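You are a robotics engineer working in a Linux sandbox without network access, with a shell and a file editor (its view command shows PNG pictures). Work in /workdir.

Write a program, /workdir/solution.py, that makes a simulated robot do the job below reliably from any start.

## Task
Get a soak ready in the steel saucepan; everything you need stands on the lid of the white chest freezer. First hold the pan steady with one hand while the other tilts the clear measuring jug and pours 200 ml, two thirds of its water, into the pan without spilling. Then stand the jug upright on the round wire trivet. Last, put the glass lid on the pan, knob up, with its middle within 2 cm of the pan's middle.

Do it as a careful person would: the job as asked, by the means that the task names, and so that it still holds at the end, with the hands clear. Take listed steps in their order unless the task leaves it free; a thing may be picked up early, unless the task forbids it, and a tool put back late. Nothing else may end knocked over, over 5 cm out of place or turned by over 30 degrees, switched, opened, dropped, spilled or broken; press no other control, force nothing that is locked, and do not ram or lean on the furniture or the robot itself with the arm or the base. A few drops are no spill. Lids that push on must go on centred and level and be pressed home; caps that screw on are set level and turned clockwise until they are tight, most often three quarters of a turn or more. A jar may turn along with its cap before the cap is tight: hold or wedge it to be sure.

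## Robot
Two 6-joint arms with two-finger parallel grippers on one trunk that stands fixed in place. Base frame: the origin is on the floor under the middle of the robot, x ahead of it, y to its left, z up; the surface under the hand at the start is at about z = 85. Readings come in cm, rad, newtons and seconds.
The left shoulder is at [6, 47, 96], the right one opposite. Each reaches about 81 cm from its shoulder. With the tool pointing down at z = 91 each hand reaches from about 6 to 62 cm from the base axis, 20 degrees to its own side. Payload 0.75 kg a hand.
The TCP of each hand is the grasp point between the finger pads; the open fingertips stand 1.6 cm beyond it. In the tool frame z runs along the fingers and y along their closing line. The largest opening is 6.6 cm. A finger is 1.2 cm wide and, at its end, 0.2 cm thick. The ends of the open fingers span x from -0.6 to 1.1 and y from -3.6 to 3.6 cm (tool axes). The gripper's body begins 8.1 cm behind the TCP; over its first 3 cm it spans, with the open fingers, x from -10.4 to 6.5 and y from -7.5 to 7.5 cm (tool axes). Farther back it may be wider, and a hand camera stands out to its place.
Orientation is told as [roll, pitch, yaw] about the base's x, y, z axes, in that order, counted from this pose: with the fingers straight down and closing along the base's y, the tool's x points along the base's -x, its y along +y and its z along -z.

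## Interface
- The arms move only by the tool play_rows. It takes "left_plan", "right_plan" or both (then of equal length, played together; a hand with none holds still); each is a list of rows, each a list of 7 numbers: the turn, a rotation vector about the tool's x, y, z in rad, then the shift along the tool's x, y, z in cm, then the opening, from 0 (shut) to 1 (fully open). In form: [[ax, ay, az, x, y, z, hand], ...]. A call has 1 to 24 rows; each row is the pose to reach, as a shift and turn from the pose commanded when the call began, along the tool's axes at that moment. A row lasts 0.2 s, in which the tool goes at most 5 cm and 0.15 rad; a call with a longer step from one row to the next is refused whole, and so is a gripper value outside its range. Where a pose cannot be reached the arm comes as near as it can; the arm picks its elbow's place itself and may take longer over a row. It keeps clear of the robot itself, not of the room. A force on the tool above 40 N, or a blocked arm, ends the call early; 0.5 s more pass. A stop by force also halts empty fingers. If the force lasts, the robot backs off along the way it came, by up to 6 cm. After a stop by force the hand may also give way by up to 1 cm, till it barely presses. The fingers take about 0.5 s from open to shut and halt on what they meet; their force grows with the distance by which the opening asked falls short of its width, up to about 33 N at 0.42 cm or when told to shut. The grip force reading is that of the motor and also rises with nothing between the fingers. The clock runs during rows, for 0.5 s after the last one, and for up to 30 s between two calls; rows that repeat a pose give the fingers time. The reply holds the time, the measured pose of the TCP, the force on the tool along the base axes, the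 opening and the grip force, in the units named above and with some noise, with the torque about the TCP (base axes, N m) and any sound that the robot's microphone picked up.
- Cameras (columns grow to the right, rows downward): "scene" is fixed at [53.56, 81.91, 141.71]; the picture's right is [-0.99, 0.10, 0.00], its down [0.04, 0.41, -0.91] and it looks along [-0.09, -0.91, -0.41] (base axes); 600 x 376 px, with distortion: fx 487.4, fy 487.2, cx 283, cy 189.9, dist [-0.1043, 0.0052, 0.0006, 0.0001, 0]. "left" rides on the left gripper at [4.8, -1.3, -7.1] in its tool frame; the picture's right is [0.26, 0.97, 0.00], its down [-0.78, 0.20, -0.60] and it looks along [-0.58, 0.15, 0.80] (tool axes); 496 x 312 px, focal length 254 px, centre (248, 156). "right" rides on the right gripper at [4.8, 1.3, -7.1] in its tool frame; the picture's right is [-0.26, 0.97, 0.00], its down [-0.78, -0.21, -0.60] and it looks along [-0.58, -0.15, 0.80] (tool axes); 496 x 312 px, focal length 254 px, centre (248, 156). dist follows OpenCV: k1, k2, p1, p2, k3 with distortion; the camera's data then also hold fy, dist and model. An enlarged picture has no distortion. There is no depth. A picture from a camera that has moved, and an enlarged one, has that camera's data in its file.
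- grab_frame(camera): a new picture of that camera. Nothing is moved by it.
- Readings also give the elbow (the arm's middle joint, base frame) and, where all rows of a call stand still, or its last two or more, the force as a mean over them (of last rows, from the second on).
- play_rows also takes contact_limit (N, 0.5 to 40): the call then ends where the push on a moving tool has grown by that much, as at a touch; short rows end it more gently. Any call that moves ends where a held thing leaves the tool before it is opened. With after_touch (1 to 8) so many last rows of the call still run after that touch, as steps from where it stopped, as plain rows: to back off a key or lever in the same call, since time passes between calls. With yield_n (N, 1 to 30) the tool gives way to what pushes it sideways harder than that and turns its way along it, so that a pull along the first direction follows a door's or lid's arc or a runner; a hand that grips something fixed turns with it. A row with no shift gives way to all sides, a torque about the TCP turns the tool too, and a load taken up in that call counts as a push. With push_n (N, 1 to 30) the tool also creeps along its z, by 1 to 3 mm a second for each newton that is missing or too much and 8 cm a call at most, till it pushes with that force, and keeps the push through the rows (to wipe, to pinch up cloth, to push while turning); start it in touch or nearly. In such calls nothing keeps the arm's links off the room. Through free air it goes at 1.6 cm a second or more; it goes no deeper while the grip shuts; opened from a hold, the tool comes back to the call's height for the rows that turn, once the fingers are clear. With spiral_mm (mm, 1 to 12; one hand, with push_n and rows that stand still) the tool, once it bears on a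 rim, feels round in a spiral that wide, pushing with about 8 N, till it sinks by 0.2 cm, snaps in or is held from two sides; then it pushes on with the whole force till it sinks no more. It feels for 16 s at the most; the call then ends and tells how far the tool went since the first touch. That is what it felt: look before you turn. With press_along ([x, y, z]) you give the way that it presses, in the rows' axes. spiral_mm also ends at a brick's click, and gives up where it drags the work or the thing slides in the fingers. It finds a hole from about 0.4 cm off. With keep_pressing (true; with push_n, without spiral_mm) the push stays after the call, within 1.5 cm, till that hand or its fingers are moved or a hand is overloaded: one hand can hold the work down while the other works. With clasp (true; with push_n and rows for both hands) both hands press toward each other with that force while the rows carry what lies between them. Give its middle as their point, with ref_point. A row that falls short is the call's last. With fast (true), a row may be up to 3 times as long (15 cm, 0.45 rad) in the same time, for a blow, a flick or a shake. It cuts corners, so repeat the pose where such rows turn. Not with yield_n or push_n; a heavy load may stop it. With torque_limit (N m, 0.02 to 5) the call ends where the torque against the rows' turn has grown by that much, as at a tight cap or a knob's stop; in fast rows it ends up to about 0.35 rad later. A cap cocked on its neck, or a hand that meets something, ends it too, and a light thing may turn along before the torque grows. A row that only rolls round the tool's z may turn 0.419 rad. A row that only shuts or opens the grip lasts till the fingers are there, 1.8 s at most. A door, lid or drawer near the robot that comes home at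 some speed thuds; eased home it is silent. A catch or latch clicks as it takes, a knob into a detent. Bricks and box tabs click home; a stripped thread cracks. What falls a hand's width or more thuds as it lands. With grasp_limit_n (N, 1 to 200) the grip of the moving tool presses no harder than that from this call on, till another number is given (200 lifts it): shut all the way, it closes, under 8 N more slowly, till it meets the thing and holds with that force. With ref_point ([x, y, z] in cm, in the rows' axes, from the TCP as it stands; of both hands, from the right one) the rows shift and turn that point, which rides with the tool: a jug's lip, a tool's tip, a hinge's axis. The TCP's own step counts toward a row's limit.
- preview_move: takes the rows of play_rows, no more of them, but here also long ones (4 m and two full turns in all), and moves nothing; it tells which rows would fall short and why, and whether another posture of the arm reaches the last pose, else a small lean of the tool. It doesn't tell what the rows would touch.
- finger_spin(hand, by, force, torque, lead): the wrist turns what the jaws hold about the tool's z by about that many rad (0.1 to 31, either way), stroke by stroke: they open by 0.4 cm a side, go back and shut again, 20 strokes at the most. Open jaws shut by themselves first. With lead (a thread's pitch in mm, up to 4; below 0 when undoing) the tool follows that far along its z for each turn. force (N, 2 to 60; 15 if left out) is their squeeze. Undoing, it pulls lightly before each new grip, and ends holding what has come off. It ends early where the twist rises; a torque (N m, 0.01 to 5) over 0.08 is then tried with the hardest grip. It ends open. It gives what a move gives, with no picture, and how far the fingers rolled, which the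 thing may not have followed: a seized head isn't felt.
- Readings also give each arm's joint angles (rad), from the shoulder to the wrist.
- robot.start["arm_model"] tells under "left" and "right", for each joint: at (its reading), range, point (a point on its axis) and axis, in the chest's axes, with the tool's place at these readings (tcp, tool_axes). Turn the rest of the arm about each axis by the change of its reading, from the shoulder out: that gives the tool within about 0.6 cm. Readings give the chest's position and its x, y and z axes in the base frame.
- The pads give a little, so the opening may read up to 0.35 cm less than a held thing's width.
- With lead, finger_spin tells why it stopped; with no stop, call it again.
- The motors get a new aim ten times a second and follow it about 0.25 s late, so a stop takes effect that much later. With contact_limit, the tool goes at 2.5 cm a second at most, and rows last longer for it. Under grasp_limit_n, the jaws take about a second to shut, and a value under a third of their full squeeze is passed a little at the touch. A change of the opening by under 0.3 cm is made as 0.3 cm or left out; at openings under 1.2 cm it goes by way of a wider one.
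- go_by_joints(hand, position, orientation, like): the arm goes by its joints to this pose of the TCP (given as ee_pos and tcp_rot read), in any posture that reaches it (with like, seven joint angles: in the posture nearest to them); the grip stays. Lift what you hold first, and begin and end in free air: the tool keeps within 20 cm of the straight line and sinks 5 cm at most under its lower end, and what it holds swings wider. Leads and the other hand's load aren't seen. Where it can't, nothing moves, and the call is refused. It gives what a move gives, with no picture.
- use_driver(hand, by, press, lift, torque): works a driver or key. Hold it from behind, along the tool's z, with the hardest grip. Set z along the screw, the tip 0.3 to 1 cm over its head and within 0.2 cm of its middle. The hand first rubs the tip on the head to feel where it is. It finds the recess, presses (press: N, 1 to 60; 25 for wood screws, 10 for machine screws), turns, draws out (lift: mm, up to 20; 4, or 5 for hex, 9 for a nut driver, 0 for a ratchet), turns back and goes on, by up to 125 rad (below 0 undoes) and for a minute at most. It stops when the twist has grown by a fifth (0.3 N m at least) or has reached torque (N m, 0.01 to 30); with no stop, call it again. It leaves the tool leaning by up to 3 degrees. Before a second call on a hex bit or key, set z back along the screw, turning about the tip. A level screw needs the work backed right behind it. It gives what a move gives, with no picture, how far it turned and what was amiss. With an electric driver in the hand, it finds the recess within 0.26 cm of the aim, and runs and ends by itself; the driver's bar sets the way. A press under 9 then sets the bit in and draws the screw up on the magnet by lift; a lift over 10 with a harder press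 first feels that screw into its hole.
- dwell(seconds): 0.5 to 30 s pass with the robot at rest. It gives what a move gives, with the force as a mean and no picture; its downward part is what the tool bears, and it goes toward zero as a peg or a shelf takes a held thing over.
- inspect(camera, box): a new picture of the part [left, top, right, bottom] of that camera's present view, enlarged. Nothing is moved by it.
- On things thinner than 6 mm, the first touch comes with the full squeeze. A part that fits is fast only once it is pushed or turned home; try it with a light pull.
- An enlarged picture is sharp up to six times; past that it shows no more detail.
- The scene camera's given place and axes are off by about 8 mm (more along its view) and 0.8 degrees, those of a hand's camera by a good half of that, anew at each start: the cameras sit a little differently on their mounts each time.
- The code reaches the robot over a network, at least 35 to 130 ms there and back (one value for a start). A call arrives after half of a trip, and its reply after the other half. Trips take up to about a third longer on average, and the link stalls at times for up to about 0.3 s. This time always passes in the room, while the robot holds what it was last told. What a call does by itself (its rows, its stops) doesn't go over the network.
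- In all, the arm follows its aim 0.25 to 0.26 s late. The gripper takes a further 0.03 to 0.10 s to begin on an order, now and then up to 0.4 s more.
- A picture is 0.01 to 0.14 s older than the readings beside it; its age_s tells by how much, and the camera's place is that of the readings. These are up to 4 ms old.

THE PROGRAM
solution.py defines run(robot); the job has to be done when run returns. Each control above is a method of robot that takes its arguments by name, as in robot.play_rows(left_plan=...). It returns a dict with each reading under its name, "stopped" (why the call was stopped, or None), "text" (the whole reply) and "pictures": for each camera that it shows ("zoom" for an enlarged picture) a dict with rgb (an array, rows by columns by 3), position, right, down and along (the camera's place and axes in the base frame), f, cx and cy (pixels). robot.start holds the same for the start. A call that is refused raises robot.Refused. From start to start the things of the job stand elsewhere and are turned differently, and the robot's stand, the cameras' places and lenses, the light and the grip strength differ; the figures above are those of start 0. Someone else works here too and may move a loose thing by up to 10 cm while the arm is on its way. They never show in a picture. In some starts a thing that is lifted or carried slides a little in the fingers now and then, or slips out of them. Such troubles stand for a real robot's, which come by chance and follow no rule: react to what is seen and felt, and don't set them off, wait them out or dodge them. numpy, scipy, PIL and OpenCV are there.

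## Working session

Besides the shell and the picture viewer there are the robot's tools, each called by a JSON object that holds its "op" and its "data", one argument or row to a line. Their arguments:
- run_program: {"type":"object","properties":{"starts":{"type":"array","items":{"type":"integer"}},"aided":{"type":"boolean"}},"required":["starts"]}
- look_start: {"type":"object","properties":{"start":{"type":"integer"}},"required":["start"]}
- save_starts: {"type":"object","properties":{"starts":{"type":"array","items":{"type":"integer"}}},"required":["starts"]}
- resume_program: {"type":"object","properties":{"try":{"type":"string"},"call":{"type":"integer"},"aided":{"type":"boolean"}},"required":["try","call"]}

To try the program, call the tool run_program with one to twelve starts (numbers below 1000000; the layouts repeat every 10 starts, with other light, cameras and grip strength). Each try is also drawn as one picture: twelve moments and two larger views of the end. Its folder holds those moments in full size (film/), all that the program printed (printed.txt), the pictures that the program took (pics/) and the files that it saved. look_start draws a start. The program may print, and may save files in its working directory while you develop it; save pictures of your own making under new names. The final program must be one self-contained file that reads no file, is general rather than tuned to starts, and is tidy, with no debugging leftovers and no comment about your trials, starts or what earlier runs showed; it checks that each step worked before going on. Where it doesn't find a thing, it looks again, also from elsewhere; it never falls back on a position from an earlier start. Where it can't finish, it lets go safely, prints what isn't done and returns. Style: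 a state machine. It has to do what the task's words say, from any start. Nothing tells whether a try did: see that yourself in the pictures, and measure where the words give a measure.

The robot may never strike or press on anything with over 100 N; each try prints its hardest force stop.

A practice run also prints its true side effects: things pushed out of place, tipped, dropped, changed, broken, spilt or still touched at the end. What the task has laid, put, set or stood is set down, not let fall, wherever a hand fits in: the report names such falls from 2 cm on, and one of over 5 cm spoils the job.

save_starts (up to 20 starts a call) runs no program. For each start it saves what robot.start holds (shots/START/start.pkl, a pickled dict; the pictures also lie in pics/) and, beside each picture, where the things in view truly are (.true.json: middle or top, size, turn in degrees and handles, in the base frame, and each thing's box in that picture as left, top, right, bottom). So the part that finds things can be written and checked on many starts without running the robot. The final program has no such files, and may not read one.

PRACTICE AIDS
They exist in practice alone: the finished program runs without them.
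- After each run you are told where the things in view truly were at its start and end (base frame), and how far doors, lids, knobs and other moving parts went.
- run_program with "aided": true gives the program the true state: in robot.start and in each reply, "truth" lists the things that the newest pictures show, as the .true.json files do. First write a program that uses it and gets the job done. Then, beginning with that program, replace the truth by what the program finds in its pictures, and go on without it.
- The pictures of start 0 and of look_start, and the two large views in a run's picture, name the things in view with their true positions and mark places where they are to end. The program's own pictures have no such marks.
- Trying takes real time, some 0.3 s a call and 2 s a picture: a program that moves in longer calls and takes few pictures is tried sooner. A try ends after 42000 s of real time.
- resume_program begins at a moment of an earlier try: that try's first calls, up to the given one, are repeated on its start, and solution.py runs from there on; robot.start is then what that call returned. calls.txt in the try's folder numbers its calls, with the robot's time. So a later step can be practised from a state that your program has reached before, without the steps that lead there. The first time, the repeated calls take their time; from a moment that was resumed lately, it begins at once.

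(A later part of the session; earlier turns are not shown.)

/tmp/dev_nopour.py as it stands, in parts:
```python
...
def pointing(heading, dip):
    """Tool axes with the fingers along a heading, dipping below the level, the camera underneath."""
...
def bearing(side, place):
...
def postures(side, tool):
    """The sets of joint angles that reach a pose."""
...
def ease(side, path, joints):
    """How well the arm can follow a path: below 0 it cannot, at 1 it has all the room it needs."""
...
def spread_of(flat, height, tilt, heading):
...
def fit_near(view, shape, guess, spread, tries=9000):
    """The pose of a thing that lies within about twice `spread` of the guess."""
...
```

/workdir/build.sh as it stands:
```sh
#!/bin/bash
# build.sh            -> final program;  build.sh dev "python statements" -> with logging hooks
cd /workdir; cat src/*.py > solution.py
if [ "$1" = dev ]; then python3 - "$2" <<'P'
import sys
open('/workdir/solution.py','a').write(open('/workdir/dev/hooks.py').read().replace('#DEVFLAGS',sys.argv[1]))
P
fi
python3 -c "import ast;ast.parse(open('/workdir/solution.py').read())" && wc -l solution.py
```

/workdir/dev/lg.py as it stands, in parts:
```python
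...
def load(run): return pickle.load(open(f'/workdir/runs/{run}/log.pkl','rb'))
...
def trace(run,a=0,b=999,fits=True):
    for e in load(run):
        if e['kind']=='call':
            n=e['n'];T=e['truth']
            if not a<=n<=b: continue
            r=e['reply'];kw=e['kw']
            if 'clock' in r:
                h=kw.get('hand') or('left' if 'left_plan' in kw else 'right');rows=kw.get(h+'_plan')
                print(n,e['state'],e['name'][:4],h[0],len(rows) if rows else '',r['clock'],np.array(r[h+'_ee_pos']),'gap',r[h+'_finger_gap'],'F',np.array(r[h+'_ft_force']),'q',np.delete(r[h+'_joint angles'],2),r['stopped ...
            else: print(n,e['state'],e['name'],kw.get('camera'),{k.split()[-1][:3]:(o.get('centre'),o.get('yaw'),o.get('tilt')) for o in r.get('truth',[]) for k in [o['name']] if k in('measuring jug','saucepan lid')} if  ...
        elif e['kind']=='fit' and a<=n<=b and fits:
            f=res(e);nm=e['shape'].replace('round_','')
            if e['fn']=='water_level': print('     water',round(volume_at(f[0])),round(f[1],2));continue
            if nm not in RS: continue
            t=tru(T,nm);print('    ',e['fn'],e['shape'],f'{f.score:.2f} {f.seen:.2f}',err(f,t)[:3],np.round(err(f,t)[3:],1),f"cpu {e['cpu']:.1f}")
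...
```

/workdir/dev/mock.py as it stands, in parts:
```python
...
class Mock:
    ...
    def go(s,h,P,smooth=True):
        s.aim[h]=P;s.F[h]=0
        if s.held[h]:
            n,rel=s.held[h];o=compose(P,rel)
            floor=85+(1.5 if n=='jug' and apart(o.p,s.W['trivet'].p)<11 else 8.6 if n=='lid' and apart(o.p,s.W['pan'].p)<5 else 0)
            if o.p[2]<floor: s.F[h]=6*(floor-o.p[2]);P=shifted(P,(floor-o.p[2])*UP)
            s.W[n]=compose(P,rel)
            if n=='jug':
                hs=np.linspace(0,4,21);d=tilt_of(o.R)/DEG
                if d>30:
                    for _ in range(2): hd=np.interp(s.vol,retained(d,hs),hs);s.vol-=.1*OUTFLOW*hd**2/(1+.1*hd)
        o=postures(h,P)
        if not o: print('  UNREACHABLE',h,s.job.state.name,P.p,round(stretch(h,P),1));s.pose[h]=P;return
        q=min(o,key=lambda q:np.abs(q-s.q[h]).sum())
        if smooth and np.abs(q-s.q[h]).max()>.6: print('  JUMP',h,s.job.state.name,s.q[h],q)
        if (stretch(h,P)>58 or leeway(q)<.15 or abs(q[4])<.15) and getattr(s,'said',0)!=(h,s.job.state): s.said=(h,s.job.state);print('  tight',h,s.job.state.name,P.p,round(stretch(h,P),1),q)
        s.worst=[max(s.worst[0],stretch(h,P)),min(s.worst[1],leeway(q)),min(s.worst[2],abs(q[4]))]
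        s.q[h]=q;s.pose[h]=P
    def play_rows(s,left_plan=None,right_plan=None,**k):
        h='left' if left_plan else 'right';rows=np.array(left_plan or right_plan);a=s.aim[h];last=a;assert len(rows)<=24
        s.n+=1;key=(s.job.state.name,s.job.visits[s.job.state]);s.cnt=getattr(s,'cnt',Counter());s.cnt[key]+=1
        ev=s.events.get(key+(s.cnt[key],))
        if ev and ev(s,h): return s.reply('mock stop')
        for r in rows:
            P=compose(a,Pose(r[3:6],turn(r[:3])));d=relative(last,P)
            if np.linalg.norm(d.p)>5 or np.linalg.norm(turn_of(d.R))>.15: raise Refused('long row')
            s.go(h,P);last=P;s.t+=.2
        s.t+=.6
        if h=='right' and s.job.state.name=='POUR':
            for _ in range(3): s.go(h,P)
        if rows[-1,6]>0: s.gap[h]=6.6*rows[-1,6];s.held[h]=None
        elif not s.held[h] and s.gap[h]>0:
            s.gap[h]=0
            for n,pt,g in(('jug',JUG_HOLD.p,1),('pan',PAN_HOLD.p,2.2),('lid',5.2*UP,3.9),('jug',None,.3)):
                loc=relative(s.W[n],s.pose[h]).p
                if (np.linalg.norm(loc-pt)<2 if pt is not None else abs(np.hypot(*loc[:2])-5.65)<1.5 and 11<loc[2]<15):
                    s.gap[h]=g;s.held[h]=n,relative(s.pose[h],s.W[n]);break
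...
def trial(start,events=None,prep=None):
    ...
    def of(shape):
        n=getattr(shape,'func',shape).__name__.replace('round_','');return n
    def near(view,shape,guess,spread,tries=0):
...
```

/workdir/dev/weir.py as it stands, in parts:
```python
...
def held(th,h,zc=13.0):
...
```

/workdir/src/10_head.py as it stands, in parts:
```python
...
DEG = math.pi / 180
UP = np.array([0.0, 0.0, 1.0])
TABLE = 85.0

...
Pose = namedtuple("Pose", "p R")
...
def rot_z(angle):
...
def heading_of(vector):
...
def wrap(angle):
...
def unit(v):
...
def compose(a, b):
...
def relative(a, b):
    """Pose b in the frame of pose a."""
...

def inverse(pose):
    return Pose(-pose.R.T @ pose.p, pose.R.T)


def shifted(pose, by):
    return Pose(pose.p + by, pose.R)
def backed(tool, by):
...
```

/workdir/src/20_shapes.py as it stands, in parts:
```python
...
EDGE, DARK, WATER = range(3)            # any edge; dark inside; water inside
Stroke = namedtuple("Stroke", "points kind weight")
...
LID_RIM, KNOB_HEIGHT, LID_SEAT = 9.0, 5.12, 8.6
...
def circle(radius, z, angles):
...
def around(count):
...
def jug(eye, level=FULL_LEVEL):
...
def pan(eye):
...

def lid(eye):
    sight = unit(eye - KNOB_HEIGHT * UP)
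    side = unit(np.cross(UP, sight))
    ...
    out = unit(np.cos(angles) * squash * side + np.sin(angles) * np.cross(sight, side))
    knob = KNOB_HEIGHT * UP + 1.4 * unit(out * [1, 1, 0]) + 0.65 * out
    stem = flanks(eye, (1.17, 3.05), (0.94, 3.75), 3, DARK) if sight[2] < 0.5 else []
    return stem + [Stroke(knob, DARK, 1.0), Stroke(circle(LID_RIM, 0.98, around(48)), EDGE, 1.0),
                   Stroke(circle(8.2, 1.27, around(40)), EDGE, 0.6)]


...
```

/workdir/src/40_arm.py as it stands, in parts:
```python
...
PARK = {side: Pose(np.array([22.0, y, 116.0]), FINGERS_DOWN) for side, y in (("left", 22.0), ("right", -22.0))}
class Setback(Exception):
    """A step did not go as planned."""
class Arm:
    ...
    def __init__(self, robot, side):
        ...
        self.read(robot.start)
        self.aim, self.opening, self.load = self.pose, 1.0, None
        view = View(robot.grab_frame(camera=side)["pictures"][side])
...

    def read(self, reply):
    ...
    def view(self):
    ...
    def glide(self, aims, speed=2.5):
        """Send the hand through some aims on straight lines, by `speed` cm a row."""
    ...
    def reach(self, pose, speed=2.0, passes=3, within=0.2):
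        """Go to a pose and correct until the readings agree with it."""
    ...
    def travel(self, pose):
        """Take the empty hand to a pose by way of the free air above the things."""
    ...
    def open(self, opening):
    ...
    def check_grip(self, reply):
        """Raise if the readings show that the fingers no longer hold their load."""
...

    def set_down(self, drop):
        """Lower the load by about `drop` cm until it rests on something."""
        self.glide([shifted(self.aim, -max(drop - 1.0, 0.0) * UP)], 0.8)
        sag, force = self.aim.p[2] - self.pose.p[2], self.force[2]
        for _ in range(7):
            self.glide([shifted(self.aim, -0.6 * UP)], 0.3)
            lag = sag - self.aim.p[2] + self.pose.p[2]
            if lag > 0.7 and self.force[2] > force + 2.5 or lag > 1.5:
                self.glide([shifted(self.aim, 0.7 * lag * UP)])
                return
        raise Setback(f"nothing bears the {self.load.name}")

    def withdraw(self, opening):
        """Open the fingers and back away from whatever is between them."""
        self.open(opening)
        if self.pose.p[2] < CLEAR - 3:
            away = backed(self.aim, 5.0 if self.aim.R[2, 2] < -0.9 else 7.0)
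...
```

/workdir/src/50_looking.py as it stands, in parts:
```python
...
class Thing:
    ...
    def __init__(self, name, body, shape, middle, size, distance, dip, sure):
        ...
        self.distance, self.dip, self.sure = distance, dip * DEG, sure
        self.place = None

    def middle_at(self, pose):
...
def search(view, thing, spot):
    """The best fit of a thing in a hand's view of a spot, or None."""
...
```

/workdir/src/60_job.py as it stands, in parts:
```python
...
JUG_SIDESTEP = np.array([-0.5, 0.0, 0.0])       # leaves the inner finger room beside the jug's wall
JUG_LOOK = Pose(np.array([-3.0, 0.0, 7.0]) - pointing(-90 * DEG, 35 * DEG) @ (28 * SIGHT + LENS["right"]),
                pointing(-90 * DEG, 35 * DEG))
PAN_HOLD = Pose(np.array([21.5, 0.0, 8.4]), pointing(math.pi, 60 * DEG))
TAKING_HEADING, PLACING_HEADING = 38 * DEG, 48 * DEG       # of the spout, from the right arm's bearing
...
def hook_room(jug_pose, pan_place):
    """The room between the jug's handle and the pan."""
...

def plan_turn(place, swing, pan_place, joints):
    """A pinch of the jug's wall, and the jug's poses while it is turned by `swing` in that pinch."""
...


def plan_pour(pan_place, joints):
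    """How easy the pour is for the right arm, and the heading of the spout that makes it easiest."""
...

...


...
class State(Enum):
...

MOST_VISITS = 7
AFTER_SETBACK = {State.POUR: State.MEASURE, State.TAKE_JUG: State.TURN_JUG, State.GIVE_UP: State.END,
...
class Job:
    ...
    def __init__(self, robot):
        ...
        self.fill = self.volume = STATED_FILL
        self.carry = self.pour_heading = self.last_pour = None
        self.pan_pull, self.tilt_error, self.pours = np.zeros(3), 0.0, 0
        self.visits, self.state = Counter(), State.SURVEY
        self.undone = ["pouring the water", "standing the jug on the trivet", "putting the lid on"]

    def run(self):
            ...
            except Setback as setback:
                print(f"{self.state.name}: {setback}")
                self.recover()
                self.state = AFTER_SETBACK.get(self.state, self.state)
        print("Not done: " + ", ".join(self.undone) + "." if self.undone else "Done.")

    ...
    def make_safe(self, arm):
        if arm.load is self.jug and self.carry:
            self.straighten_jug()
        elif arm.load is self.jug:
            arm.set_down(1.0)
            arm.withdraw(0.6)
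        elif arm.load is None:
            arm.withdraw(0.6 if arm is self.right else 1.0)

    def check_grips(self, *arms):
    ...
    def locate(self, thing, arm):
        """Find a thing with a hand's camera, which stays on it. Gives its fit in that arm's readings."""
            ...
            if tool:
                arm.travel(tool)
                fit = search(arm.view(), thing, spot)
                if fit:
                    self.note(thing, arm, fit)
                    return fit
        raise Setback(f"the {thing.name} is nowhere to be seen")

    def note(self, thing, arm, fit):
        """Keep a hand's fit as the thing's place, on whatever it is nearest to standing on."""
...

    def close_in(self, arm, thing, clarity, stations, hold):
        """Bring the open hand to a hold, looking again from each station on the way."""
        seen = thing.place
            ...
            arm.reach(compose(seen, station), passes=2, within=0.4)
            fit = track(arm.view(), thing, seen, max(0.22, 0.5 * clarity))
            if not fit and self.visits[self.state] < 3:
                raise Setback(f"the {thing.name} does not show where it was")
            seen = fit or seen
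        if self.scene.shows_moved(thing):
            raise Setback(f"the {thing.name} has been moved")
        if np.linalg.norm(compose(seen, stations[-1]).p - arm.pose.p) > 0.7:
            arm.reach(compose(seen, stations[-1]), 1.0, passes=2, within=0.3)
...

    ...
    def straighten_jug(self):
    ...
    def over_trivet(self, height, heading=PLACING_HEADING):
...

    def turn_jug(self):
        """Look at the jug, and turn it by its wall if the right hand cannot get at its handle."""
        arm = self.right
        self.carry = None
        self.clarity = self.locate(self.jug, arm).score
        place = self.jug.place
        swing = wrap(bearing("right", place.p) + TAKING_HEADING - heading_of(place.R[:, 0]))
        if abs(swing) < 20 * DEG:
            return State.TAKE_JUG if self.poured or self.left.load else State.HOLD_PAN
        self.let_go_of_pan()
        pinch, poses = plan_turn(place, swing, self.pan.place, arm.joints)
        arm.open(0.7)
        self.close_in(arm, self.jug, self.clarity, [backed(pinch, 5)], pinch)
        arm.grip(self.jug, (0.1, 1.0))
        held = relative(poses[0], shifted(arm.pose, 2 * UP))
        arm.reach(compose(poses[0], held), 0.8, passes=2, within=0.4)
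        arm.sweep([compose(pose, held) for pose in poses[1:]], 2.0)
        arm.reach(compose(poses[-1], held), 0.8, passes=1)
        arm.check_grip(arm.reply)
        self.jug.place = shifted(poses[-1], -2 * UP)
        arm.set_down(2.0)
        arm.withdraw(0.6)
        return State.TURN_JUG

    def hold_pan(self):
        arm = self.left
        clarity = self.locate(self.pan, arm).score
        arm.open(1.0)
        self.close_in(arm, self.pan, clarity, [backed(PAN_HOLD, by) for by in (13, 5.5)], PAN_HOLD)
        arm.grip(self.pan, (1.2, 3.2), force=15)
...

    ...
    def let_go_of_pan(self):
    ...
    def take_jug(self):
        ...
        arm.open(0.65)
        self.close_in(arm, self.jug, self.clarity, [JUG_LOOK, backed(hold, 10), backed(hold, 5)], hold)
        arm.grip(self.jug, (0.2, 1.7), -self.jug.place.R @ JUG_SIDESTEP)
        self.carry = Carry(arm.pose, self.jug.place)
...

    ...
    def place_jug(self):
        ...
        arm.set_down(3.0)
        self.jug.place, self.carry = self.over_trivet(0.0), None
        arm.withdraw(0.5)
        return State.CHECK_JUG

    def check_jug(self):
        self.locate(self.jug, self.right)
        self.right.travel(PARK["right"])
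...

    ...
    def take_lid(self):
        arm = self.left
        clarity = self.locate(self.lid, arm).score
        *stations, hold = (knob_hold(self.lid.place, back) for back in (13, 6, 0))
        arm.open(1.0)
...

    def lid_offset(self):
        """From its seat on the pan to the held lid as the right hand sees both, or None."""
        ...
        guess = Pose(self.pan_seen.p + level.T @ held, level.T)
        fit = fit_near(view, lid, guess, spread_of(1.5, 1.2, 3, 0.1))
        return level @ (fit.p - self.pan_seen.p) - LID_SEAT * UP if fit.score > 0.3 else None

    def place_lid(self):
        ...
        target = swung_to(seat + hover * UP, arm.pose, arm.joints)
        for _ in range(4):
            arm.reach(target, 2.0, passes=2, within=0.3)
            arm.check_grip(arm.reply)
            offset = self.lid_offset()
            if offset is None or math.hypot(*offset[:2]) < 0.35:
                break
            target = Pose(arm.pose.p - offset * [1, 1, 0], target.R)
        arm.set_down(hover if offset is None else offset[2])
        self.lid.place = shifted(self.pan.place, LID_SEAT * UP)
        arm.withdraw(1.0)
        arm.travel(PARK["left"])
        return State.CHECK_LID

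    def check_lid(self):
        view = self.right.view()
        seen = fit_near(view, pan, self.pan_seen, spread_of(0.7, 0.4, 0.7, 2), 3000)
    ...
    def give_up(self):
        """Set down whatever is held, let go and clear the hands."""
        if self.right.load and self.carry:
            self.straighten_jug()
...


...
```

View /tmp/m.png

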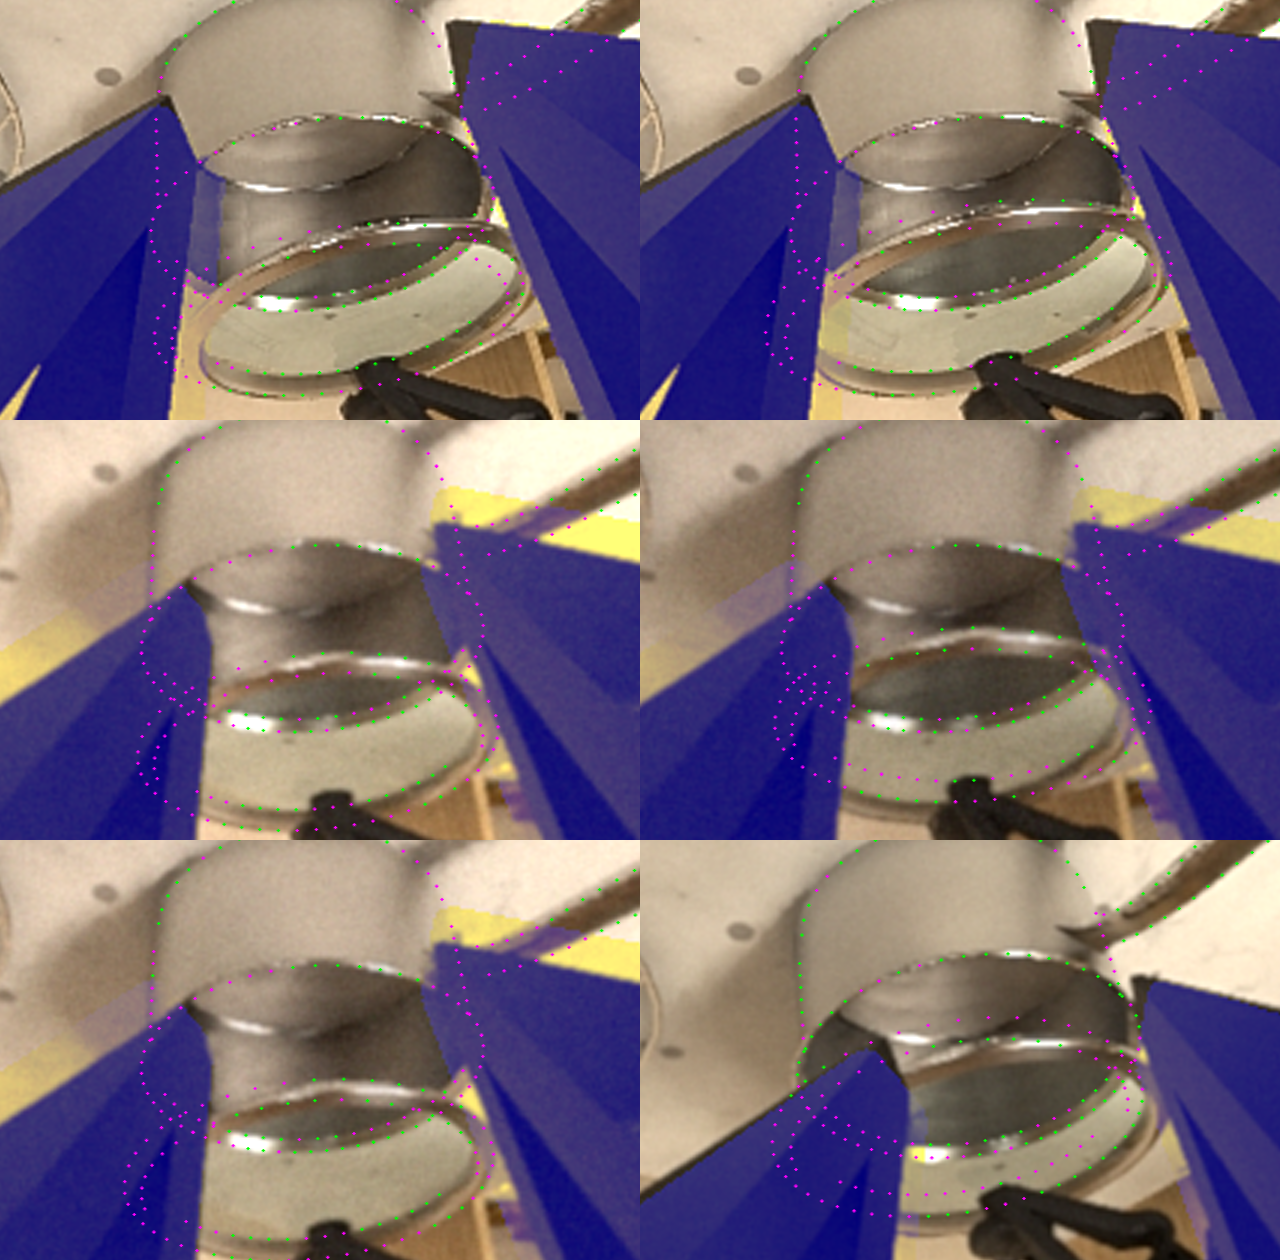

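```bash
cd /workdir && cp -r src /tmp/src_v1 && python3 - <<'E'
import re
def sub(f,a,b):
    s=open(f).read();assert s.count(a)==1,(f,a,s.count(a));open(f,'w').write(s.replace(a,b))
f='src/10_head.py'
sub(f,'''def inverse(pose):
    return Pose(-pose.R.T @ pose.p, pose.R.T)


''','')
f='src/20_shapes.py'
sub(f,'''def lid(eye):
''','''def lid_band(eye):
    """The lid's steel band, with the flange that shows under its far side."""
    front = heading_of(eye)
    return [Stroke(circle(LID_RIM, 0.98, front + np.linspace(1.2, 5.08, 31)), EDGE, 1.0),
            Stroke(circle(8.97, 0.8, front + np.linspace(-1.2, 1.2, 19)), EDGE, 1.0),
            Stroke(circle(8.2, 1.27, front + np.linspace(-1.6, 1.6, 25)), EDGE, 1.0),
            Stroke(circle(8.1, 0.0, front + np.linspace(2.04, 4.24, 17)), EDGE, 1.0)]


def lid(eye):
''')
sub(f,'''    return stem + [Stroke(knob, DARK, 1.0), Stroke(circle(LID_RIM, 0.98, around(48)), EDGE, 1.0),
                   Stroke(circle(8.2, 1.27, around(40)), EDGE, 0.6)]
''','''    return stem + [Stroke(knob, DARK, 1.0)] + lid_band(eye)
''')
f='src/40_arm.py'
s=open(f).read()
a=s.index('    def set_down');b=s.index('    def withdraw')
s=s[:a]+'''    def set_down(self, drop):
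        """Lower the load by about `drop` cm, and on in steps until it sinks no more."""
        start = self.pose.p
        self.glide([shifted(self.aim, -max(drop - 1.0, 0.0) * UP)], 0.8)
        heights = [self.pose.p[2]]
        for _ in range(14):
            drift = (self.pose.p - start) * LEVEL
            self.glide([shifted(self.aim, -0.6 * UP - 0.5 * drift)], 0.35)
            heights.append(self.pose.p[2])
            steps = 2 if start[2] - heights[-1] > 1.0 else 5        # joint friction delays the start
            if len(heights) > steps and heights[-1 - steps] - heights[-1] < 0.13 * steps:
                self.glide([shifted(self.aim, 0.45 * steps * UP)])
                return
        raise Setback(f"nothing bears the {self.load.name}")

'''+s[b:]
s=s.replace("self.aim, self.opening, self.load = self.pose, 1.0, None","self.aim, self.opening, self.load, self.gaps = self.pose, 1.0, None, None")
open(f,'w').write(s)
sub('src/10_head.py','UP = np.array([0.0, 0.0, 1.0])\n','UP, LEVEL = np.array([0.0, 0.0, 1.0]), np.array([1.0, 1.0, 0.0])\n')
sub('src/20_shapes.py','unit(out * [1, 1, 0])','unit(out * LEVEL)')

f='src/60_job.py'
s=open(f).read()
a=s.index('def plan_turn');b=s.index('def plan_pour')
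s=s[:a]+'''def swivelled(place, angle):
    """Where the standing jug gets to when its handle is pushed round."""
    return compose(place, Pose(SWIVEL - rot_z(angle) @ SWIVEL, rot_z(angle)))


def way_round(place, swing, pan_place):
    """The turn itself, or the long way round if that keeps the jug's handle better clear of the pan."""
    def rating(way):
        return min(2.0, *(hook_room(swivelled(place, t * way), pan_place)
                          for t in np.linspace(0, 1, 13)[1:])) - 0.3 * abs(way)

    return max(swing, swing - math.copysign(2 * math.pi, swing), key=rating)


def plan_nudge(place, angle, arms):
    """The arm that best pushes the jug's handle round by an angle, and its path in the jug's frame."""
    contact = NUDGE_SPOT * [1, math.copysign(1, angle), 1]
    spots = [contact * [1, 1.6, 1]] + [SWIVEL + rot_z(t * angle) @ (contact - SWIVEL) for t in np.linspace(0, 1, 4)[1:]]
    plans = []
    for arm, lean in itertools.product(arms, range(0, 31, 5)):
        R = place.R.T @ pointing(bearing(arm.side, place.p), (90 - lean) * DEG)
        path = [Pose(spot - R @ NUDGING_PART, R) for spot in spots]
        over_rim = max(0.0, *(unit(spot * LEVEL) @ R[:, 2] for spot in spots))
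        if ease(arm.side, [compose(place, tool) for tool in [backed(path[0], 7)] + path], arm.joints) > 0.35:
            plans.append((over_rim + 0.2 * lean * DEG, arm, path))
    if not plans:
        raise Setback("neither arm can turn the jug where it stands")
    return min(plans, key=lambda plan: plan[0])[1:]


'''+s[b:]
a=s.index('    def turn_jug');b=s.index('    def hold_pan')
s=s[:a]+'''    def turn_jug(self):
        """Look at the jug, and swivel it a stroke with shut fingers if the right hand cannot get at its handle."""
        self.carry = None
        self.locate(self.jug, self.right)
        place = self.jug.place
        swing = wrap(bearing("right", place.p) + TAKING_HEADING - heading_of(place.R[:, 0]))
        if abs(swing) < 20 * DEG:
            return State.TAKE_JUG if self.poured or self.left.load else State.HOLD_PAN
        self.let_go_of_pan()
        swing = way_round(place, swing, self.pan.place)
        stroke = swing / math.ceil(abs(swing) / LONGEST_STROKE)
        arm, path = plan_nudge(place, stroke, (self.right, self.left))
        if arm is self.left:
            self.right.travel(PARK["right"])
            self.locate(self.jug, arm)
        self.close_in(arm, self.jug, [backed(path[0], 7)], path[0], shut=True)
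        start, place = arm.pose, self.jug.place
        for tool in path[1:]:
            arm.reach(shifted(start, place.R @ (tool.p - path[0].p)), 0.7, passes=1)
        self.jug.place = swivelled(place, stroke)
        arm.glide([shifted(arm.aim, 1.5 * unit(place.R @ (path[-2].p - path[-1].p)))], 0.8)
        arm.withdraw(0.0)
        if arm is self.left:
            arm.travel(PARK["left"])
        return State.TURN_JUG

'''+s[b:]
open(f,'w').write(s)
sub(f,'''PAN_HOLD = Pose''','''NUDGE_SPOT = np.array([-8.7, 2.5, 12.9])        # beside the top of the handle, for an anticlockwise turn
NUDGING_PART = np.array([0.35, 0.0, -0.6])      # of the shut fingers, in the tool's frame
SWIVEL, LONGEST_STROKE = np.array([2.0, 0.0, 0.0]), 70 * DEG
PAN_HOLD = Pose''')
sub(f,'MOST_VISITS = 7','MOST_VISITS = 10')
sub(f,'''        self.carry = self.pour_heading = self.last_pour = None
''','''        self.carry = self.pour_heading = self.last_pour = self.pan_seen = self.lid_hold = None
''')
sub(f,'self.visits, self.state = Counter(), State.SURVEY','self.visits, self.setbacks, self.state = Counter(), Counter(), State.SURVEY')
sub(f,'''                print(f"{self.state.name}: {setback}")
''','''                print(f"{self.state.name}: {setback}")
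                self.setbacks[self.state] += 1
''')
sub(f,'''        if arm.load is self.jug and self.carry:
            self.straighten_jug()
        elif arm.load is self.jug:
            arm.set_down(1.0)
            arm.withdraw(0.6)
        elif arm.load is None:
            arm.withdraw(0.6 if arm is self.right else 1.0)
''','''        if arm.load is self.jug:
            self.straighten_jug()
        elif arm.load is None:
            arm.withdraw(0.0 if self.state is State.TURN_JUG else 0.6 if arm is self.right else 1.0)
''')
sub(f,'''                arm.travel(tool)
                fit = search(arm.view(), thing, spot)
                if fit:
                    self.note(thing, arm, fit)
''','''                arm.travel(tool)
                arm.open(1.0)
                fit = search(arm.view(), thing, spot)
                if fit:
                    thing.clarity = fit.score
                    self.note(thing, arm, fit)
''')
sub(f,'''    def close_in(self, arm, thing, clarity, stations, hold):
        """Bring the open hand to a hold, looking again from each station on the way."""''','''    def close_in(self, arm, thing, stations, hold, shut=False):
        """Bring the hand to a hold, looking again from each station on the way."""''')
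sub(f,'''max(0.22, 0.5 * clarity))
            if not fit and self.visits[self.state] < 3:''','''max(0.22, 0.5 * thing.clarity))
            if not fit and self.setbacks[self.state] < 2:''')
sub(f,'''            seen = fit or seen
        if self.scene''','''            seen = fit or seen
        if shut:
            arm.open(0.0)
        if self.scene''')
sub(f,'''        clarity = self.locate(self.pan, arm).score
        arm.open(1.0)
        self.close_in(arm, self.pan, clarity, [''','''        self.locate(self.pan, arm)
        self.close_in(arm, self.pan, [''')
sub(f,'self.close_in(arm, self.jug, self.clarity, [JUG_LOOK','self.close_in(arm, self.jug, [JUG_LOOK')
sub(f,'-self.jug.place.R @ JUG_SIDESTEP)','-self.jug.place.R @ JUG_SIDESTEP, force=15)')
sub(f,'''        clarity = self.locate(self.lid, arm).score
''','''        self.locate(self.lid, arm)
''')
sub(f,'''        arm.open(1.0)
        self.close_in(arm, self.lid, clarity, stations, hold)''','''        self.close_in(arm, self.lid, stations, hold)''')
sub(f,'''fit_near(view, lid, guess, spread_of(1.5, 1.2, 3, 0.1))
        return level @ (fit.p - self.pan_seen.p) - LID_SEAT * UP if fit.score > 0.3 else None''','''fit_near(view, lid_band, guess, spread_of(1.5, 1.2, 5, 0.1), 15000)
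        return level @ (fit.p - self.pan_seen.p) - LID_SEAT * UP if fit.score > 0.4 else None''')
sub(f,'''        for _ in range(4):
            arm.reach(target, 2.0, passes=2, within=0.3)
            arm.check_grip(arm.reply)
            offset = self.lid_offset()
            if offset is None or math.hypot(*offset[:2]) < 0.35:
                break
            target = Pose(arm.pose.p - offset * [1, 1, 0], target.R)
        arm.set_down(hover if offset is None else offset[2])
''','''        for _ in range(4):
            arm.reach(target, 2.0, passes=3, within=0.2)
            arm.check_grip(arm.reply)
            offset = self.lid_offset()
            if offset is None or math.hypot(*offset[:2]) < 0.3:
                break
            target = Pose(arm.pose.p - offset + min(offset[2], 3.0) * UP, target.R)
        arm.set_down(2.5)
        for _ in range(2):
            offset = self.lid_offset()
            if offset is None or math.hypot(*offset[:2]) < 0.25:
                break
            arm.reach(shifted(arm.pose, 1.2 * UP - offset * LEVEL), 0.5, passes=3, within=0.2)
            arm.set_down(1.0)
''')
sub(f,'''        if self.right.load and self.carry:''','''        if self.right.load:''')
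sub(f,'''        self.jug.place, self.carry = self.over_trivet(0.0), None
        arm.withdraw(0.5)''','''        self.jug.place = self.over_trivet(0.0)
        arm.withdraw(0.5)''')
sub(f,'''        self.carry = None
        self.locate(self.jug, self.right)''','''        self.locate(self.jug, self.right)''')
sub('src/50_looking.py','        self.place = None\n','        self.place, self.clarity = None, 0.0\n')
E
sed -i "s/n=getattr(shape,'func',shape).__name__.replace('round_','');return n/n=getattr(shape,'func',shape).__name__.replace('round_','').replace('_band','');return n/" dev/mock.py
python3 - <<'E'
s=open('/workdir/dev/mock.py').read()
s=s.replace("""        o=postures(h,P)
""","""        if s.gap[h]<.1 and not s.held[h]:
            for _ in range(60):
                loc=relative(s.W['jug'],compose(P,Pose(NUDGING_PART,np.eye(3)))).p
                if not(loc[2]<15 and -10.5<loc[0]<-6 and abs(loc[1])<2.5): break
                s.W['jug']=swivelled(s.W['jug'],np.sign(loc[1])*.5*DEG)
        o=postures(h,P)
""").replace(",('jug',None,.3)","")
open('/workdir/dev/mock.py','w').write(s)
E
sed -i "s/nm=e\['shape'\].replace('round_','')/nm=e['shape'].replace('round_','').replace('_band','')/" dev/lg.py
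python3 dev/mock.py
```

```text
Poured 201 ml.
The lid is 0.0 cm from the pan's middle.
Done.
0 t 114 vol 99 jug [ 0.  -0.   1.5] lid [0.  0.  8.6] worst [57.36  0.26  0.33] {}
Poured 201 ml.
The lid is 0.0 cm from the pan's middle.
Done.
1 t 114 vol 99 jug [ 0.  -0.   1.5] lid [ 0.  -0.   8.6] worst [57.45  0.3   0.5 ] {}
Poured 201 ml.
The lid is 0.0 cm from the pan's middle.
Done.
2 t 114 vol 99 jug [ 0.  -0.   1.5] lid [0.  0.  8.6] worst [57.28  0.3   0.52] {}
Poured 201 ml.
The lid is 0.0 cm from the pan's middle.
Done.
3 t 155 vol 99 jug [-0.  -0.   1.5] lid [-0.   0.   8.6] worst [56.73  0.3   0.52] {'TURN_JUG': 3}
Poured 201 ml.
The lid is 0.0 cm from the pan's middle.
Done.
4 t 114 vol 99 jug [0.  0.  1.5] lid [0.  0.  8.6] worst [56.5  0.3  0.5] {}
Poured 201 ml.
The lid is 0.0 cm from the pan's middle.
Done.
5 t 188 vol 99 jug [-0.  -0.   1.5] lid [ 0.  -0.   8.6] worst [56.86  0.3   0.5 ] {'TURN_JUG': 4}
Poured 201 ml.
The lid is 0.0 cm from the pan's middle.
Done.
6 t 114 vol 99 jug [ 0.  -0.   1.5] lid [0.  0.  8.6] worst [57.46  0.26  0.39] {}
Poured 201 ml.
The lid is 0.0 cm from the pan's middle.
Done.
7 t 134 vol 99 jug [-0.  -0.   1.5] lid [ 0.  -0.   8.6] worst [56.55  0.3   0.45] {'TURN_JUG': 2}
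Poured 201 ml.
The lid is 0.0 cm from the pan's middle.
Done.
8 t 156 vol 99 jug [-0.  -0.   1.5] lid [ 0.  -0.   8.6] worst [56.5   0.3   0.42] {'TURN_JUG': 3}
Poured 201 ml.
The lid is 0.0 cm from the pan's middle.
Done.
9 t 134 vol 99 jug [-0.  -0.   1.5] lid [ 0.  -0.   8.6] worst [56.5   0.3   0.51] {'TURN_JUG': 2}
```

```bash
cd /workdir && ./build.sh dev "DEV['stop']='hold_pan'"
```

```text
1516 solution.py
```

{"op": "run_program", "data": {
  "starts": [113,115,117,118,119],
  "aided": true
}}

```text
start 113: the program ran to its end; ended at 49 s after 53 calls; force stops 0; side effects: none; picture: runs/016_start113/film.png
truly, at the start (base frame, cm): saucepan middle [38.7, 7.3, 89.9], turned -180.0 degrees; measuring jug middle [39.3, -19.6, 92.2], turned 158.0 degrees; wire trivet top [63.0, -15.0, 86.5], turned 145.0 degrees; saucepan lid middle [68.2, 14.4, 87.9], turned -103.0 degrees; chest freezer lid middle [53.8, 5.0, 82.2], turned to -0.0 degrees (shut 0.0, open 80.0)
truly, at the end (base frame, cm): saucepan middle [38.7, 7.3, 89.9], turned -180.0 degrees; measuring jug middle [40.7, -25.9, 92.2], turned -112.0 degrees; wire trivet top [63.0, -15.0, 86.5], turned 145.0 degrees; saucepan lid middle [68.2, 14.4, 87.9], turned -103.0 degrees; wire trivet middle [63.0, -15.0, 85.7], turned -180.0 degrees
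truly, parts that move: chest freezer lid turns from 0 (shut) to 80 (open) degrees: -0 at the start, -0 to -0 on the way, -0 at the end
Not done: pouring the water, standing the jug on the trivet, putting the lid on.
survey@3/0.0 turn_jug@13/1.8 turn_jug@31/24.5 turn_jug@49/45.4 49.1

start 115: the program ran to its end; ended at 85 s after 84 calls; force stops 0; side effects: none; picture: runs/016_start115/film.png
truly, at the start (base frame, cm): saucepan middle [38.7, 12.2, 89.9], turned 180.0 degrees; measuring jug middle [42.8, -8.1, 92.2], turned 92.0 degrees; wire trivet top [63.0, -10.0, 86.5], turned 145.0 degrees; saucepan lid middle [72.1, 22.9, 87.9], turned 86.0 degrees; chest freezer lid middle [53.8, 10.0, 82.2], turned to -0.0 degrees (shut 0.0, open 80.0)
truly, at the end (base frame, cm): saucepan middle [38.7, 12.2, 89.9], turned 180.0 degrees; measuring jug middle [39.4, -16.8, 92.2], turned -100.0 degrees; wire trivet top [63.0, -10.0, 86.5], turned 145.0 degrees; saucepan lid middle [72.1, 22.9, 87.9], turned 86.0 degrees; wire trivet middle [63.0, -10.0, 85.7], turned 180.0 degrees
truly, parts that move: chest freezer lid turns from 0 (shut) to 80 (open) degrees: -0 at the start, -0 to -0 on the way, -0 at the end
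Not done: pouring the water, standing the jug on the trivet, putting the lid on.
survey@3/0.0 turn_jug@13/1.4 turn_jug@39/34.1 turn_jug@60/58.2 turn_jug@80/81.5 84.5

start 117: the program ran to its end; ended at 29 s after 35 calls; force stops 0; side effects: none; picture: runs/016_start117/film.png
truly, at the start (base frame, cm): saucepan middle [38.7, 12.2, 89.9], turned 180.0 degrees; measuring jug middle [41.1, -16.8, 92.2], turned -67.0 degrees; wire trivet top [63.0, -10.0, 86.5], turned 145.0 degrees; saucepan lid middle [70.0, 26.1, 87.9], turned -54.0 degrees; chest freezer lid middle [53.8, 10.0, 82.2], turned to -0.0 degrees (shut 0.0, open 80.0)
truly, at the end (base frame, cm): saucepan middle [38.7, 12.2, 89.9], turned 180.0 degrees; measuring jug middle [39.9, -16.2, 92.2], turned -100.0 degrees; wire trivet top [63.0, -10.0, 86.5], turned 145.0 degrees; saucepan lid middle [70.0, 26.1, 87.9], turned -54.0 degrees; wire trivet middle [63.0, -10.0, 85.7], turned 180.0 degrees; chest freezer lid middle [53.8, 10.0, 82.2], turned to -0.0 degrees (shut 0.0, open 80.0)
truly, parts that move: chest freezer lid turns from 0 (shut) to 80 (open) degrees: -0 at the start, -0 to -0 on the way, -0 at the end
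Not done: pouring the water, standing the jug on the trivet, putting the lid on.
survey@3/0.0 turn_jug@13/1.6 turn_jug@31/25.2 28.8

start 118: the program ran to its end; ended at 64 s after 74 calls; force stops 0; side effects: none; picture: runs/016_start118/film.png
truly, at the start (base frame, cm): saucepan middle [38.7, 12.3, 89.9], turned -180.0 degrees; measuring jug middle [37.4, -13.0, 92.2], turned 168.0 degrees; wire trivet top [63.0, -10.0, 86.5], turned 145.0 degrees; saucepan lid middle [69.0, 27.0, 87.9], turned 75.0 degrees; chest freezer lid middle [53.8, 10.0, 82.2], turned to -0.0 degrees (shut 0.0, open 80.0)
truly, at the end (base frame, cm): saucepan middle [38.7, 12.3, 89.9], turned 180.0 degrees; measuring jug middle [39.3, -18.9, 92.2], turned -99.0 degrees; wire trivet top [63.0, -10.0, 86.5], turned 145.0 degrees; saucepan lid middle [69.0, 27.0, 87.9], turned 75.0 degrees; wire trivet middle [63.0, -10.0, 85.7], turned 180.0 degrees
truly, parts that move: chest freezer lid turns from 0 (shut) to 80 (open) degrees: -0 at the start, -0 to -0 on the way, -0 at the end
Not done: pouring the water, standing the jug on the trivet, putting the lid on.
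survey@3/0.0 turn_jug@32/15.7 turn_jug@52/38.6 turn_jug@70/60.6 63.6

start 119: the program ran to its end; ended at 29 s after 36 calls; force stops 0; side effects: none; picture: runs/016_start119/film.png
truly, at the start (base frame, cm): saucepan middle [38.7, 7.2, 89.9], turned 180.0 degrees; measuring jug middle [39.5, -12.1, 92.2], turned -156.0 degrees; wire trivet top [63.0, -15.0, 86.5], turned 145.0 degrees; saucepan lid middle [69.4, 17.8, 87.9], turned -26.0 degrees; chest freezer lid middle [53.8, 5.0, 82.2], turned to -0.0 degrees (shut 0.0, open 80.0)
truly, at the end (base frame, cm): saucepan middle [38.7, 7.2, 89.9], turned 180.0 degrees; measuring jug middle [42.3, -15.6, 92.2], turned -99.0 degrees; wire trivet top [63.0, -15.0, 86.5], turned 145.0 degrees; saucepan lid middle [69.4, 17.8, 87.9], turned -26.0 degrees; wire trivet middle [63.0, -15.0, 85.7], turned 180.0 degrees; chest freezer lid middle [53.8, 5.0, 82.2], turned to -0.0 degrees (shut 0.0, open 80.0)
truly, parts that move: chest freezer lid turns from 0 (shut) to 80 (open) degrees: -0 at the start, -0 to -0 on the way, -0 at the end
Not done: pouring the water, standing the jug on the trivet, putting the lid on.
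survey@3/0.0 turn_jug@13/1.7 turn_jug@32/26.3 29.2
```

```bash
cd /workdir && python3 dev/lg.py 016_start118 3 32 | cut -c1-150; python3 dev/lg.py 016_start115 13 84 | grep -v "play\|go_b" | cut -c1-130
```

```text
3  grab_frame scene 
4 SURVEY go_b l  1.7 [ 22.29  21.5  115.16] gap 6.59 F [  6.4 -11.7  10.8] q [ 1.   -0.13  1.41  0.    1.89  1.  ] 
5 SURVEY inspect scene 
     find_round round_pan 0.44 1.00 [ 0.06 -0.19  0.8 ] [   0.6   -0.3 -179.3] cpu 0.3
6 SURVEY inspect scene 
     fit_near round_pan 0.45 1.00 [-0.78  0.54  1.23] [   0.4   -0.2 -179.3] cpu 0.1
     fit_turned pan 0.47 1.00 [-0.95  0.69  1.31] [-0.  -0.3  0.4] cpu 0.1
7 SURVEY inspect scene 
     fit_near round_pan 0.47 1.00 [-0.81  0.56  1.26] [   0.2   -0.2 -178.8] cpu 0.1
     fit_turned pan 0.48 1.00 [-0.9   0.64  1.3 ] [-0.1 -0.2 -0.1] cpu 0.1
8 SURVEY inspect scene 
     fit_near round_pan 0.45 1.00 [-0.74  0.51  1.22] [   0.4   -0.2 -179.6] cpu 0.1
     fit_turned pan 0.46 1.00 [-1.03  0.76  1.36] [-0.1 -0.3  0.2] cpu 0.1
9 SURVEY inspect scene 
     find_round round_pan 0.45 1.00 [-0.53  0.31  1.09] [   0.4   -0.2 -179.3] cpu 0.2
10 SURVEY inspect scene 
     fit_near round_pan 0.44 1.00 [-0.87  0.61  1.28] [   0.4   -0.2 -179.3] cpu 0.1
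     fit_turned pan 0.46 1.00 [-0.99  0.71  1.35] [-0.1 -0.2 -0. ] cpu 0.1
11 SURVEY inspect scene 
     fit_near round_pan 0.46 1.00 [-1.29  0.94  1.49] [   0.1   -0.2 -179.6] cpu 0.1
     fit_turned pan 0.47 1.00 [-1.3   0.96  1.5 ] [-0.1 -0.2 -0.2] cpu 0.1
12 SURVEY inspect scene 
     fit_near round_pan 0.47 1.00 [-0.49  0.31  1.09] [   0.4   -0.2 -179.3] cpu 0.1
     fit_turned pan 0.48 1.00 [-0.67  0.47  1.18] [-0.1 -0.3  0.4] cpu 0.1
13 SURVEY go_b l  5.8 [ 32.25   1.27 109.21] gap 6.59 F [-9.3 14.8 -7. ] q [ 1.04  0.26  1.21  0.02  1.18 -0.03] 
14 SURVEY play l 1 6.6 [ 32.35   1.   108.08] gap 6.59 F [ 2.5 -3.   7.1] q [ 1.04  0.26  1.25  0.02  1.13 -0.03] 
15 SURVEY grab_frame left 
     find_round round_pan 0.39 0.83 [  8.08 -17.77  -1.79] [   0.6    0.8 -144.2] cpu 0.1
     fit_turned pan 0.38 0.64 [  8.08 -17.77  -1.79] [  0.8   0.4 -96.2] cpu 0.1
16 SURVEY go_b l  8.5 [ 22.33  21.33 115.14] gap 6.59 F [  6.7 -12.4   7.7] q [ 1.   -0.13  1.41  0.    1.88  0.99] 
17 SURVEY inspect scene 
     find_round lid 0.66 0.83 [-0.05  0.09  0.89] [-0.4 -0.1 12.3] cpu 0.3
18 SURVEY inspect scene 
     fit_near lid 0.63 1.00 [-0.71  0.51  1.26] [-0.2  0.4 12.3] cpu 0.1
19 SURVEY inspect scene 
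     find_round round_jug 0.59 1.00 [-0.18 -0.18  1.07] [-0.3 -0.7  1.8] cpu 0.3
20 SURVEY inspect scene 
     fit_near round_jug 0.56 1.00 [-0.53  0.36  1.34] [-0.2 -0.8  1.8] cpu 0.2
     fit_turned jug 0.61 1.00 [-0.56  0.41  1.35] [-0.3 -0.7 -0. ] cpu 0.1
21 SURVEY inspect scene 
     find_round round_trivet 0.48 1.00 [ 1.15  4.13 -0.37] [0.4 0.4 0.4] cpu 0.1
22 SURVEY inspect scene 
     fit_near round_trivet 0.56 1.00 [ 1.38  3.93 -0.51] [0.6 0.2 0.4] cpu 0.1
     fit_turned trivet 0.35 1.00 [ 1.41  3.91 -0.54] [  0.5  -0.8 140.8] cpu 0.0
23 SURVEY inspect scene 
     fit_near round_trivet 0.53 1.00 [ 1.4   3.92 -0.53] [ 0.7  0.1 -0. ] cpu 0.1
     fit_turned trivet 0.35 1.00 [ 1.37  3.93 -0.51] [  0.5  -0.8 141.4] cpu 0.0
24 SURVEY inspect scene 
     fit_near round_trivet 0.23 1.00 [-22.17  -4.74   0.64] [-1.1 -0.  -9.2] cpu 0.1
     fit_turned trivet 0.18 1.00 [-22.26  -4.63   0.7 ] [ -1.   -0.4 -59.7] cpu 0.0
25 SURVEY inspect scene 
     find_round round_trivet 0.49 1.00 [ 1.12  4.16 -0.36] [0.4 0.4 0.4] cpu 0.1
26 SURVEY inspect scene 
     fit_near round_trivet 0.56 1.00 [ 1.41  3.9  -0.53] [0.7 0.1 0.4] cpu 0.1
     fit_turned trivet 0.36 1.00 [ 1.28  4.02 -0.47] [ 0.6 -0.6 97.4] cpu 0.0
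27 SURVEY inspect scene 
     fit_near round_trivet 0.53 1.00 [ 1.39  3.92 -0.53] [ 0.7  0.1 -0. ] cpu 0.1
     fit_turned trivet 0.36 1.00 [ 1.34  3.97 -0.5 ] [  0.6  -0.7 128.3] cpu 0.0
28 SURVEY inspect scene 
     fit_near round_trivet 0.26 1.00 [-26.92  -7.58   1.57] [ -1.1   0.1 -11.4] cpu 0.1
     fit_turned trivet 0.18 1.00 [-26.64  -7.98   1.38] [ -0.7   1.3 111.8] cpu 0.0
29 SURVEY go_b r  13.9 [ 27.43 -32.49 111.89] gap 6.59 F [7.6 7.2 9.5] q [ 0.58 -0.52  1.9   0.02  1.45 -0.07] 
30 SURVEY grab_frame right 
     find_round round_trivet 0.61 1.00 [-2.44 -3.94 -0.11] [-1.9  4.1 -4.6] cpu 0.1
     fit_turned trivet 0.60 1.00 [-0.96 -3.12 -1.31] [-2.3  1.8 -2. ] cpu 0.0
31 SURVEY go_b r  15.7 [ 22.05 -22.22 115.59] gap 6.59 F [ -6.7 -11.7 -13.8] q [ 0.99 -0.16  1.43  0.    1.88  0.99] 
32 SURVEY inspect scene 
     water 301 0.58
13 SURVEY inspect scene 
     water 298 0.64
14 TURN_JUG inspect scene 
     fit_near round_jug 0.60 0.75 [ 0.82 -0.09 -0.63] [-0.2 -0.5 -0.1] cpu 0.2
     fit_turned jug 0.64 0.79 [ 0.87 -0.6  -0.82] [ 0.  -0.6 -0.1] cpu 0.1
17 TURN_JUG grab_frame right 
     find_round round_jug 0.61 0.96 [-0.53 -0.24  0.39] [ 2.4 -0.1 91.7] cpu 0.2
     fit_turned jug 0.53 0.84 [-0.49 -0.24  0.35] [ 1.1  1.8 -3.3] cpu 0.1
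     fit_near jug 0.53 0.84 [-0.49 -0.24  0.35] [ 1.1  1.8 -3.2] cpu 0.3
19 TURN_JUG inspect scene 
     fit_near round_jug 0.61 0.75 [ 0.83 -0.27 -0.69] [-0.1 -0.5 -3.2] cpu 0.2
     fit_turned jug 0.65 0.79 [ 0.86 -0.61 -0.82] [-0.  -0.5 -0. ] cpu 0.1
22 TURN_JUG grab_frame left 
     find_round round_jug 0.49 0.93 [ 0.88  0.5  -0.21] [-0.5 -3.4 89.7] cpu 0.2
     fit_turned jug 0.47 0.94 [ 0.84  0.55 -0.17] [ 1.4 -2.1  0.5] cpu 0.1
     fit_near jug 0.47 0.94 [ 0.83  0.55 -0.16] [ 1.4 -2.1  0.5] cpu 0.3
28 TURN_JUG grab_frame left 
     fit_near jug 0.49 0.47 [ 0.52  0.28 -0.6 ] [ 1.5 -1.2  0.9] cpu 0.3
     fit_near jug 0.49 0.46 [ 0.48  0.25 -0.6 ] [ 1.2 -0.9  1. ] cpu 0.4
30 TURN_JUG inspect scene 
     fit_near round_jug 0.59 0.70 [ 0.79 -0.01 -0.61] [-0.2 -0.5  0.5] cpu 0.2
     fit_turned jug 0.60 0.73 [ 0.82 -0.28 -0.71] [-0.1 -0.4  0.1] cpu 0.1
40 TURN_JUG inspect scene 
     fit_near round_jug 0.54 0.85 [ 0.99 -1.41 -1.12] [ 0.  -1.2  8. ] cpu 0.2
     fit_turned jug 0.60 0.90 [ 0.9  -0.71 -0.89] [-0.  -0.9  0.1] cpu 0.1
42 TURN_JUG grab_frame right 
     find_round round_jug 0.68 0.96 [-0.36 -0.26  0.27] [ 1.1  0.2 43.7] cpu 0.2
     fit_turned jug 0.67 0.85 [-0.35 -0.19  0.16] [ 0.8  0.7 -4. ] cpu 0.1
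     fit_near jug 0.67 0.85 [-0.34 -0.18  0.15] [ 0.8  0.7 -3.9] cpu 0.3
47 TURN_JUG grab_frame right 
     fit_near jug 0.70 0.32 [-1.19 -0.4  -0.23] [ 0.6  1.3 -3.9] cpu 0.3
     fit_near jug 0.69 0.32 [-1.19 -0.41 -0.21] [ 0.7  1.2 -4.1] cpu 0.3
49 TURN_JUG inspect scene 
     fit_near round_jug 0.55 0.84 [ 1.01 -1.49 -1.15] [ 0.  -1.2 -3.9] cpu 0.2
     fit_turned jug 0.61 0.88 [ 0.91 -0.68 -0.87] [ 0.  -0.8  0.2] cpu 0.1
61 TURN_JUG inspect scene 
     fit_near round_jug 0.57 0.95 [ 0.91 -0.41 -0.86] [ 0.2 -0.9 -5.2] cpu 0.2
     fit_turned jug 0.62 0.95 [ 0.85 -0.22 -0.78] [ 0.1 -0.7 -0.1] cpu 0.1
64 TURN_JUG grab_frame right 
     find_round round_jug 0.64 0.98 [-0.4  -0.16  0.28] [  0.7   1.1 -25.4] cpu 0.2
     fit_turned jug 0.57 0.90 [-0.37 -0.09  0.22] [ 1.   1.1 -3.5] cpu 0.1
     fit_near jug 0.57 0.90 [-0.38 -0.1   0.24] [ 1.   1.  -3.4] cpu 0.3
69 TURN_JUG grab_frame right 
     fit_near jug 0.55 0.90 [-0.72 -0.63 -0.  ] [ 1.   1.1 -3.9] cpu 0.3
     fit_near jug 0.55 0.90 [-0.7  -0.64 -0.01] [ 0.9  1.  -3.9] cpu 0.3
71 TURN_JUG inspect scene 
     fit_near round_jug 0.57 0.95 [ 0.92 -0.54 -0.9 ] [ 0.3 -0.9 -3.4] cpu 0.2
     fit_turned jug 0.61 0.95 [ 0.86 -0.33 -0.81] [ 0.1 -0.7 -0.1] cpu 0.1
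81 TURN_JUG inspect scene 
     fit_near round_jug 0.58 0.93 [ 0.69 -0.15 -0.82] [ 0.2 -0.4  4.2] cpu 0.2
     fit_turned jug 0.59 0.96 [ 0.71 -0.32 -0.88] [ 0.4 -0.5  0.5] cpu 0.1
84 TURN_JUG grab_frame right 
     find_round round_jug 0.59 0.96 [-0.48  0.18  0.26] [  0.5   1.1 -79.3] cpu 0.2
     fit_turned jug 0.56 0.92 [-0.48  0.19  0.2 ] [ 1.6  0.9 -2.4] cpu 0.1
     fit_near jug 0.56 0.92 [-0.48  0.2   0.19] [ 1.6  0.9 -2.3] cpu 0.3
```

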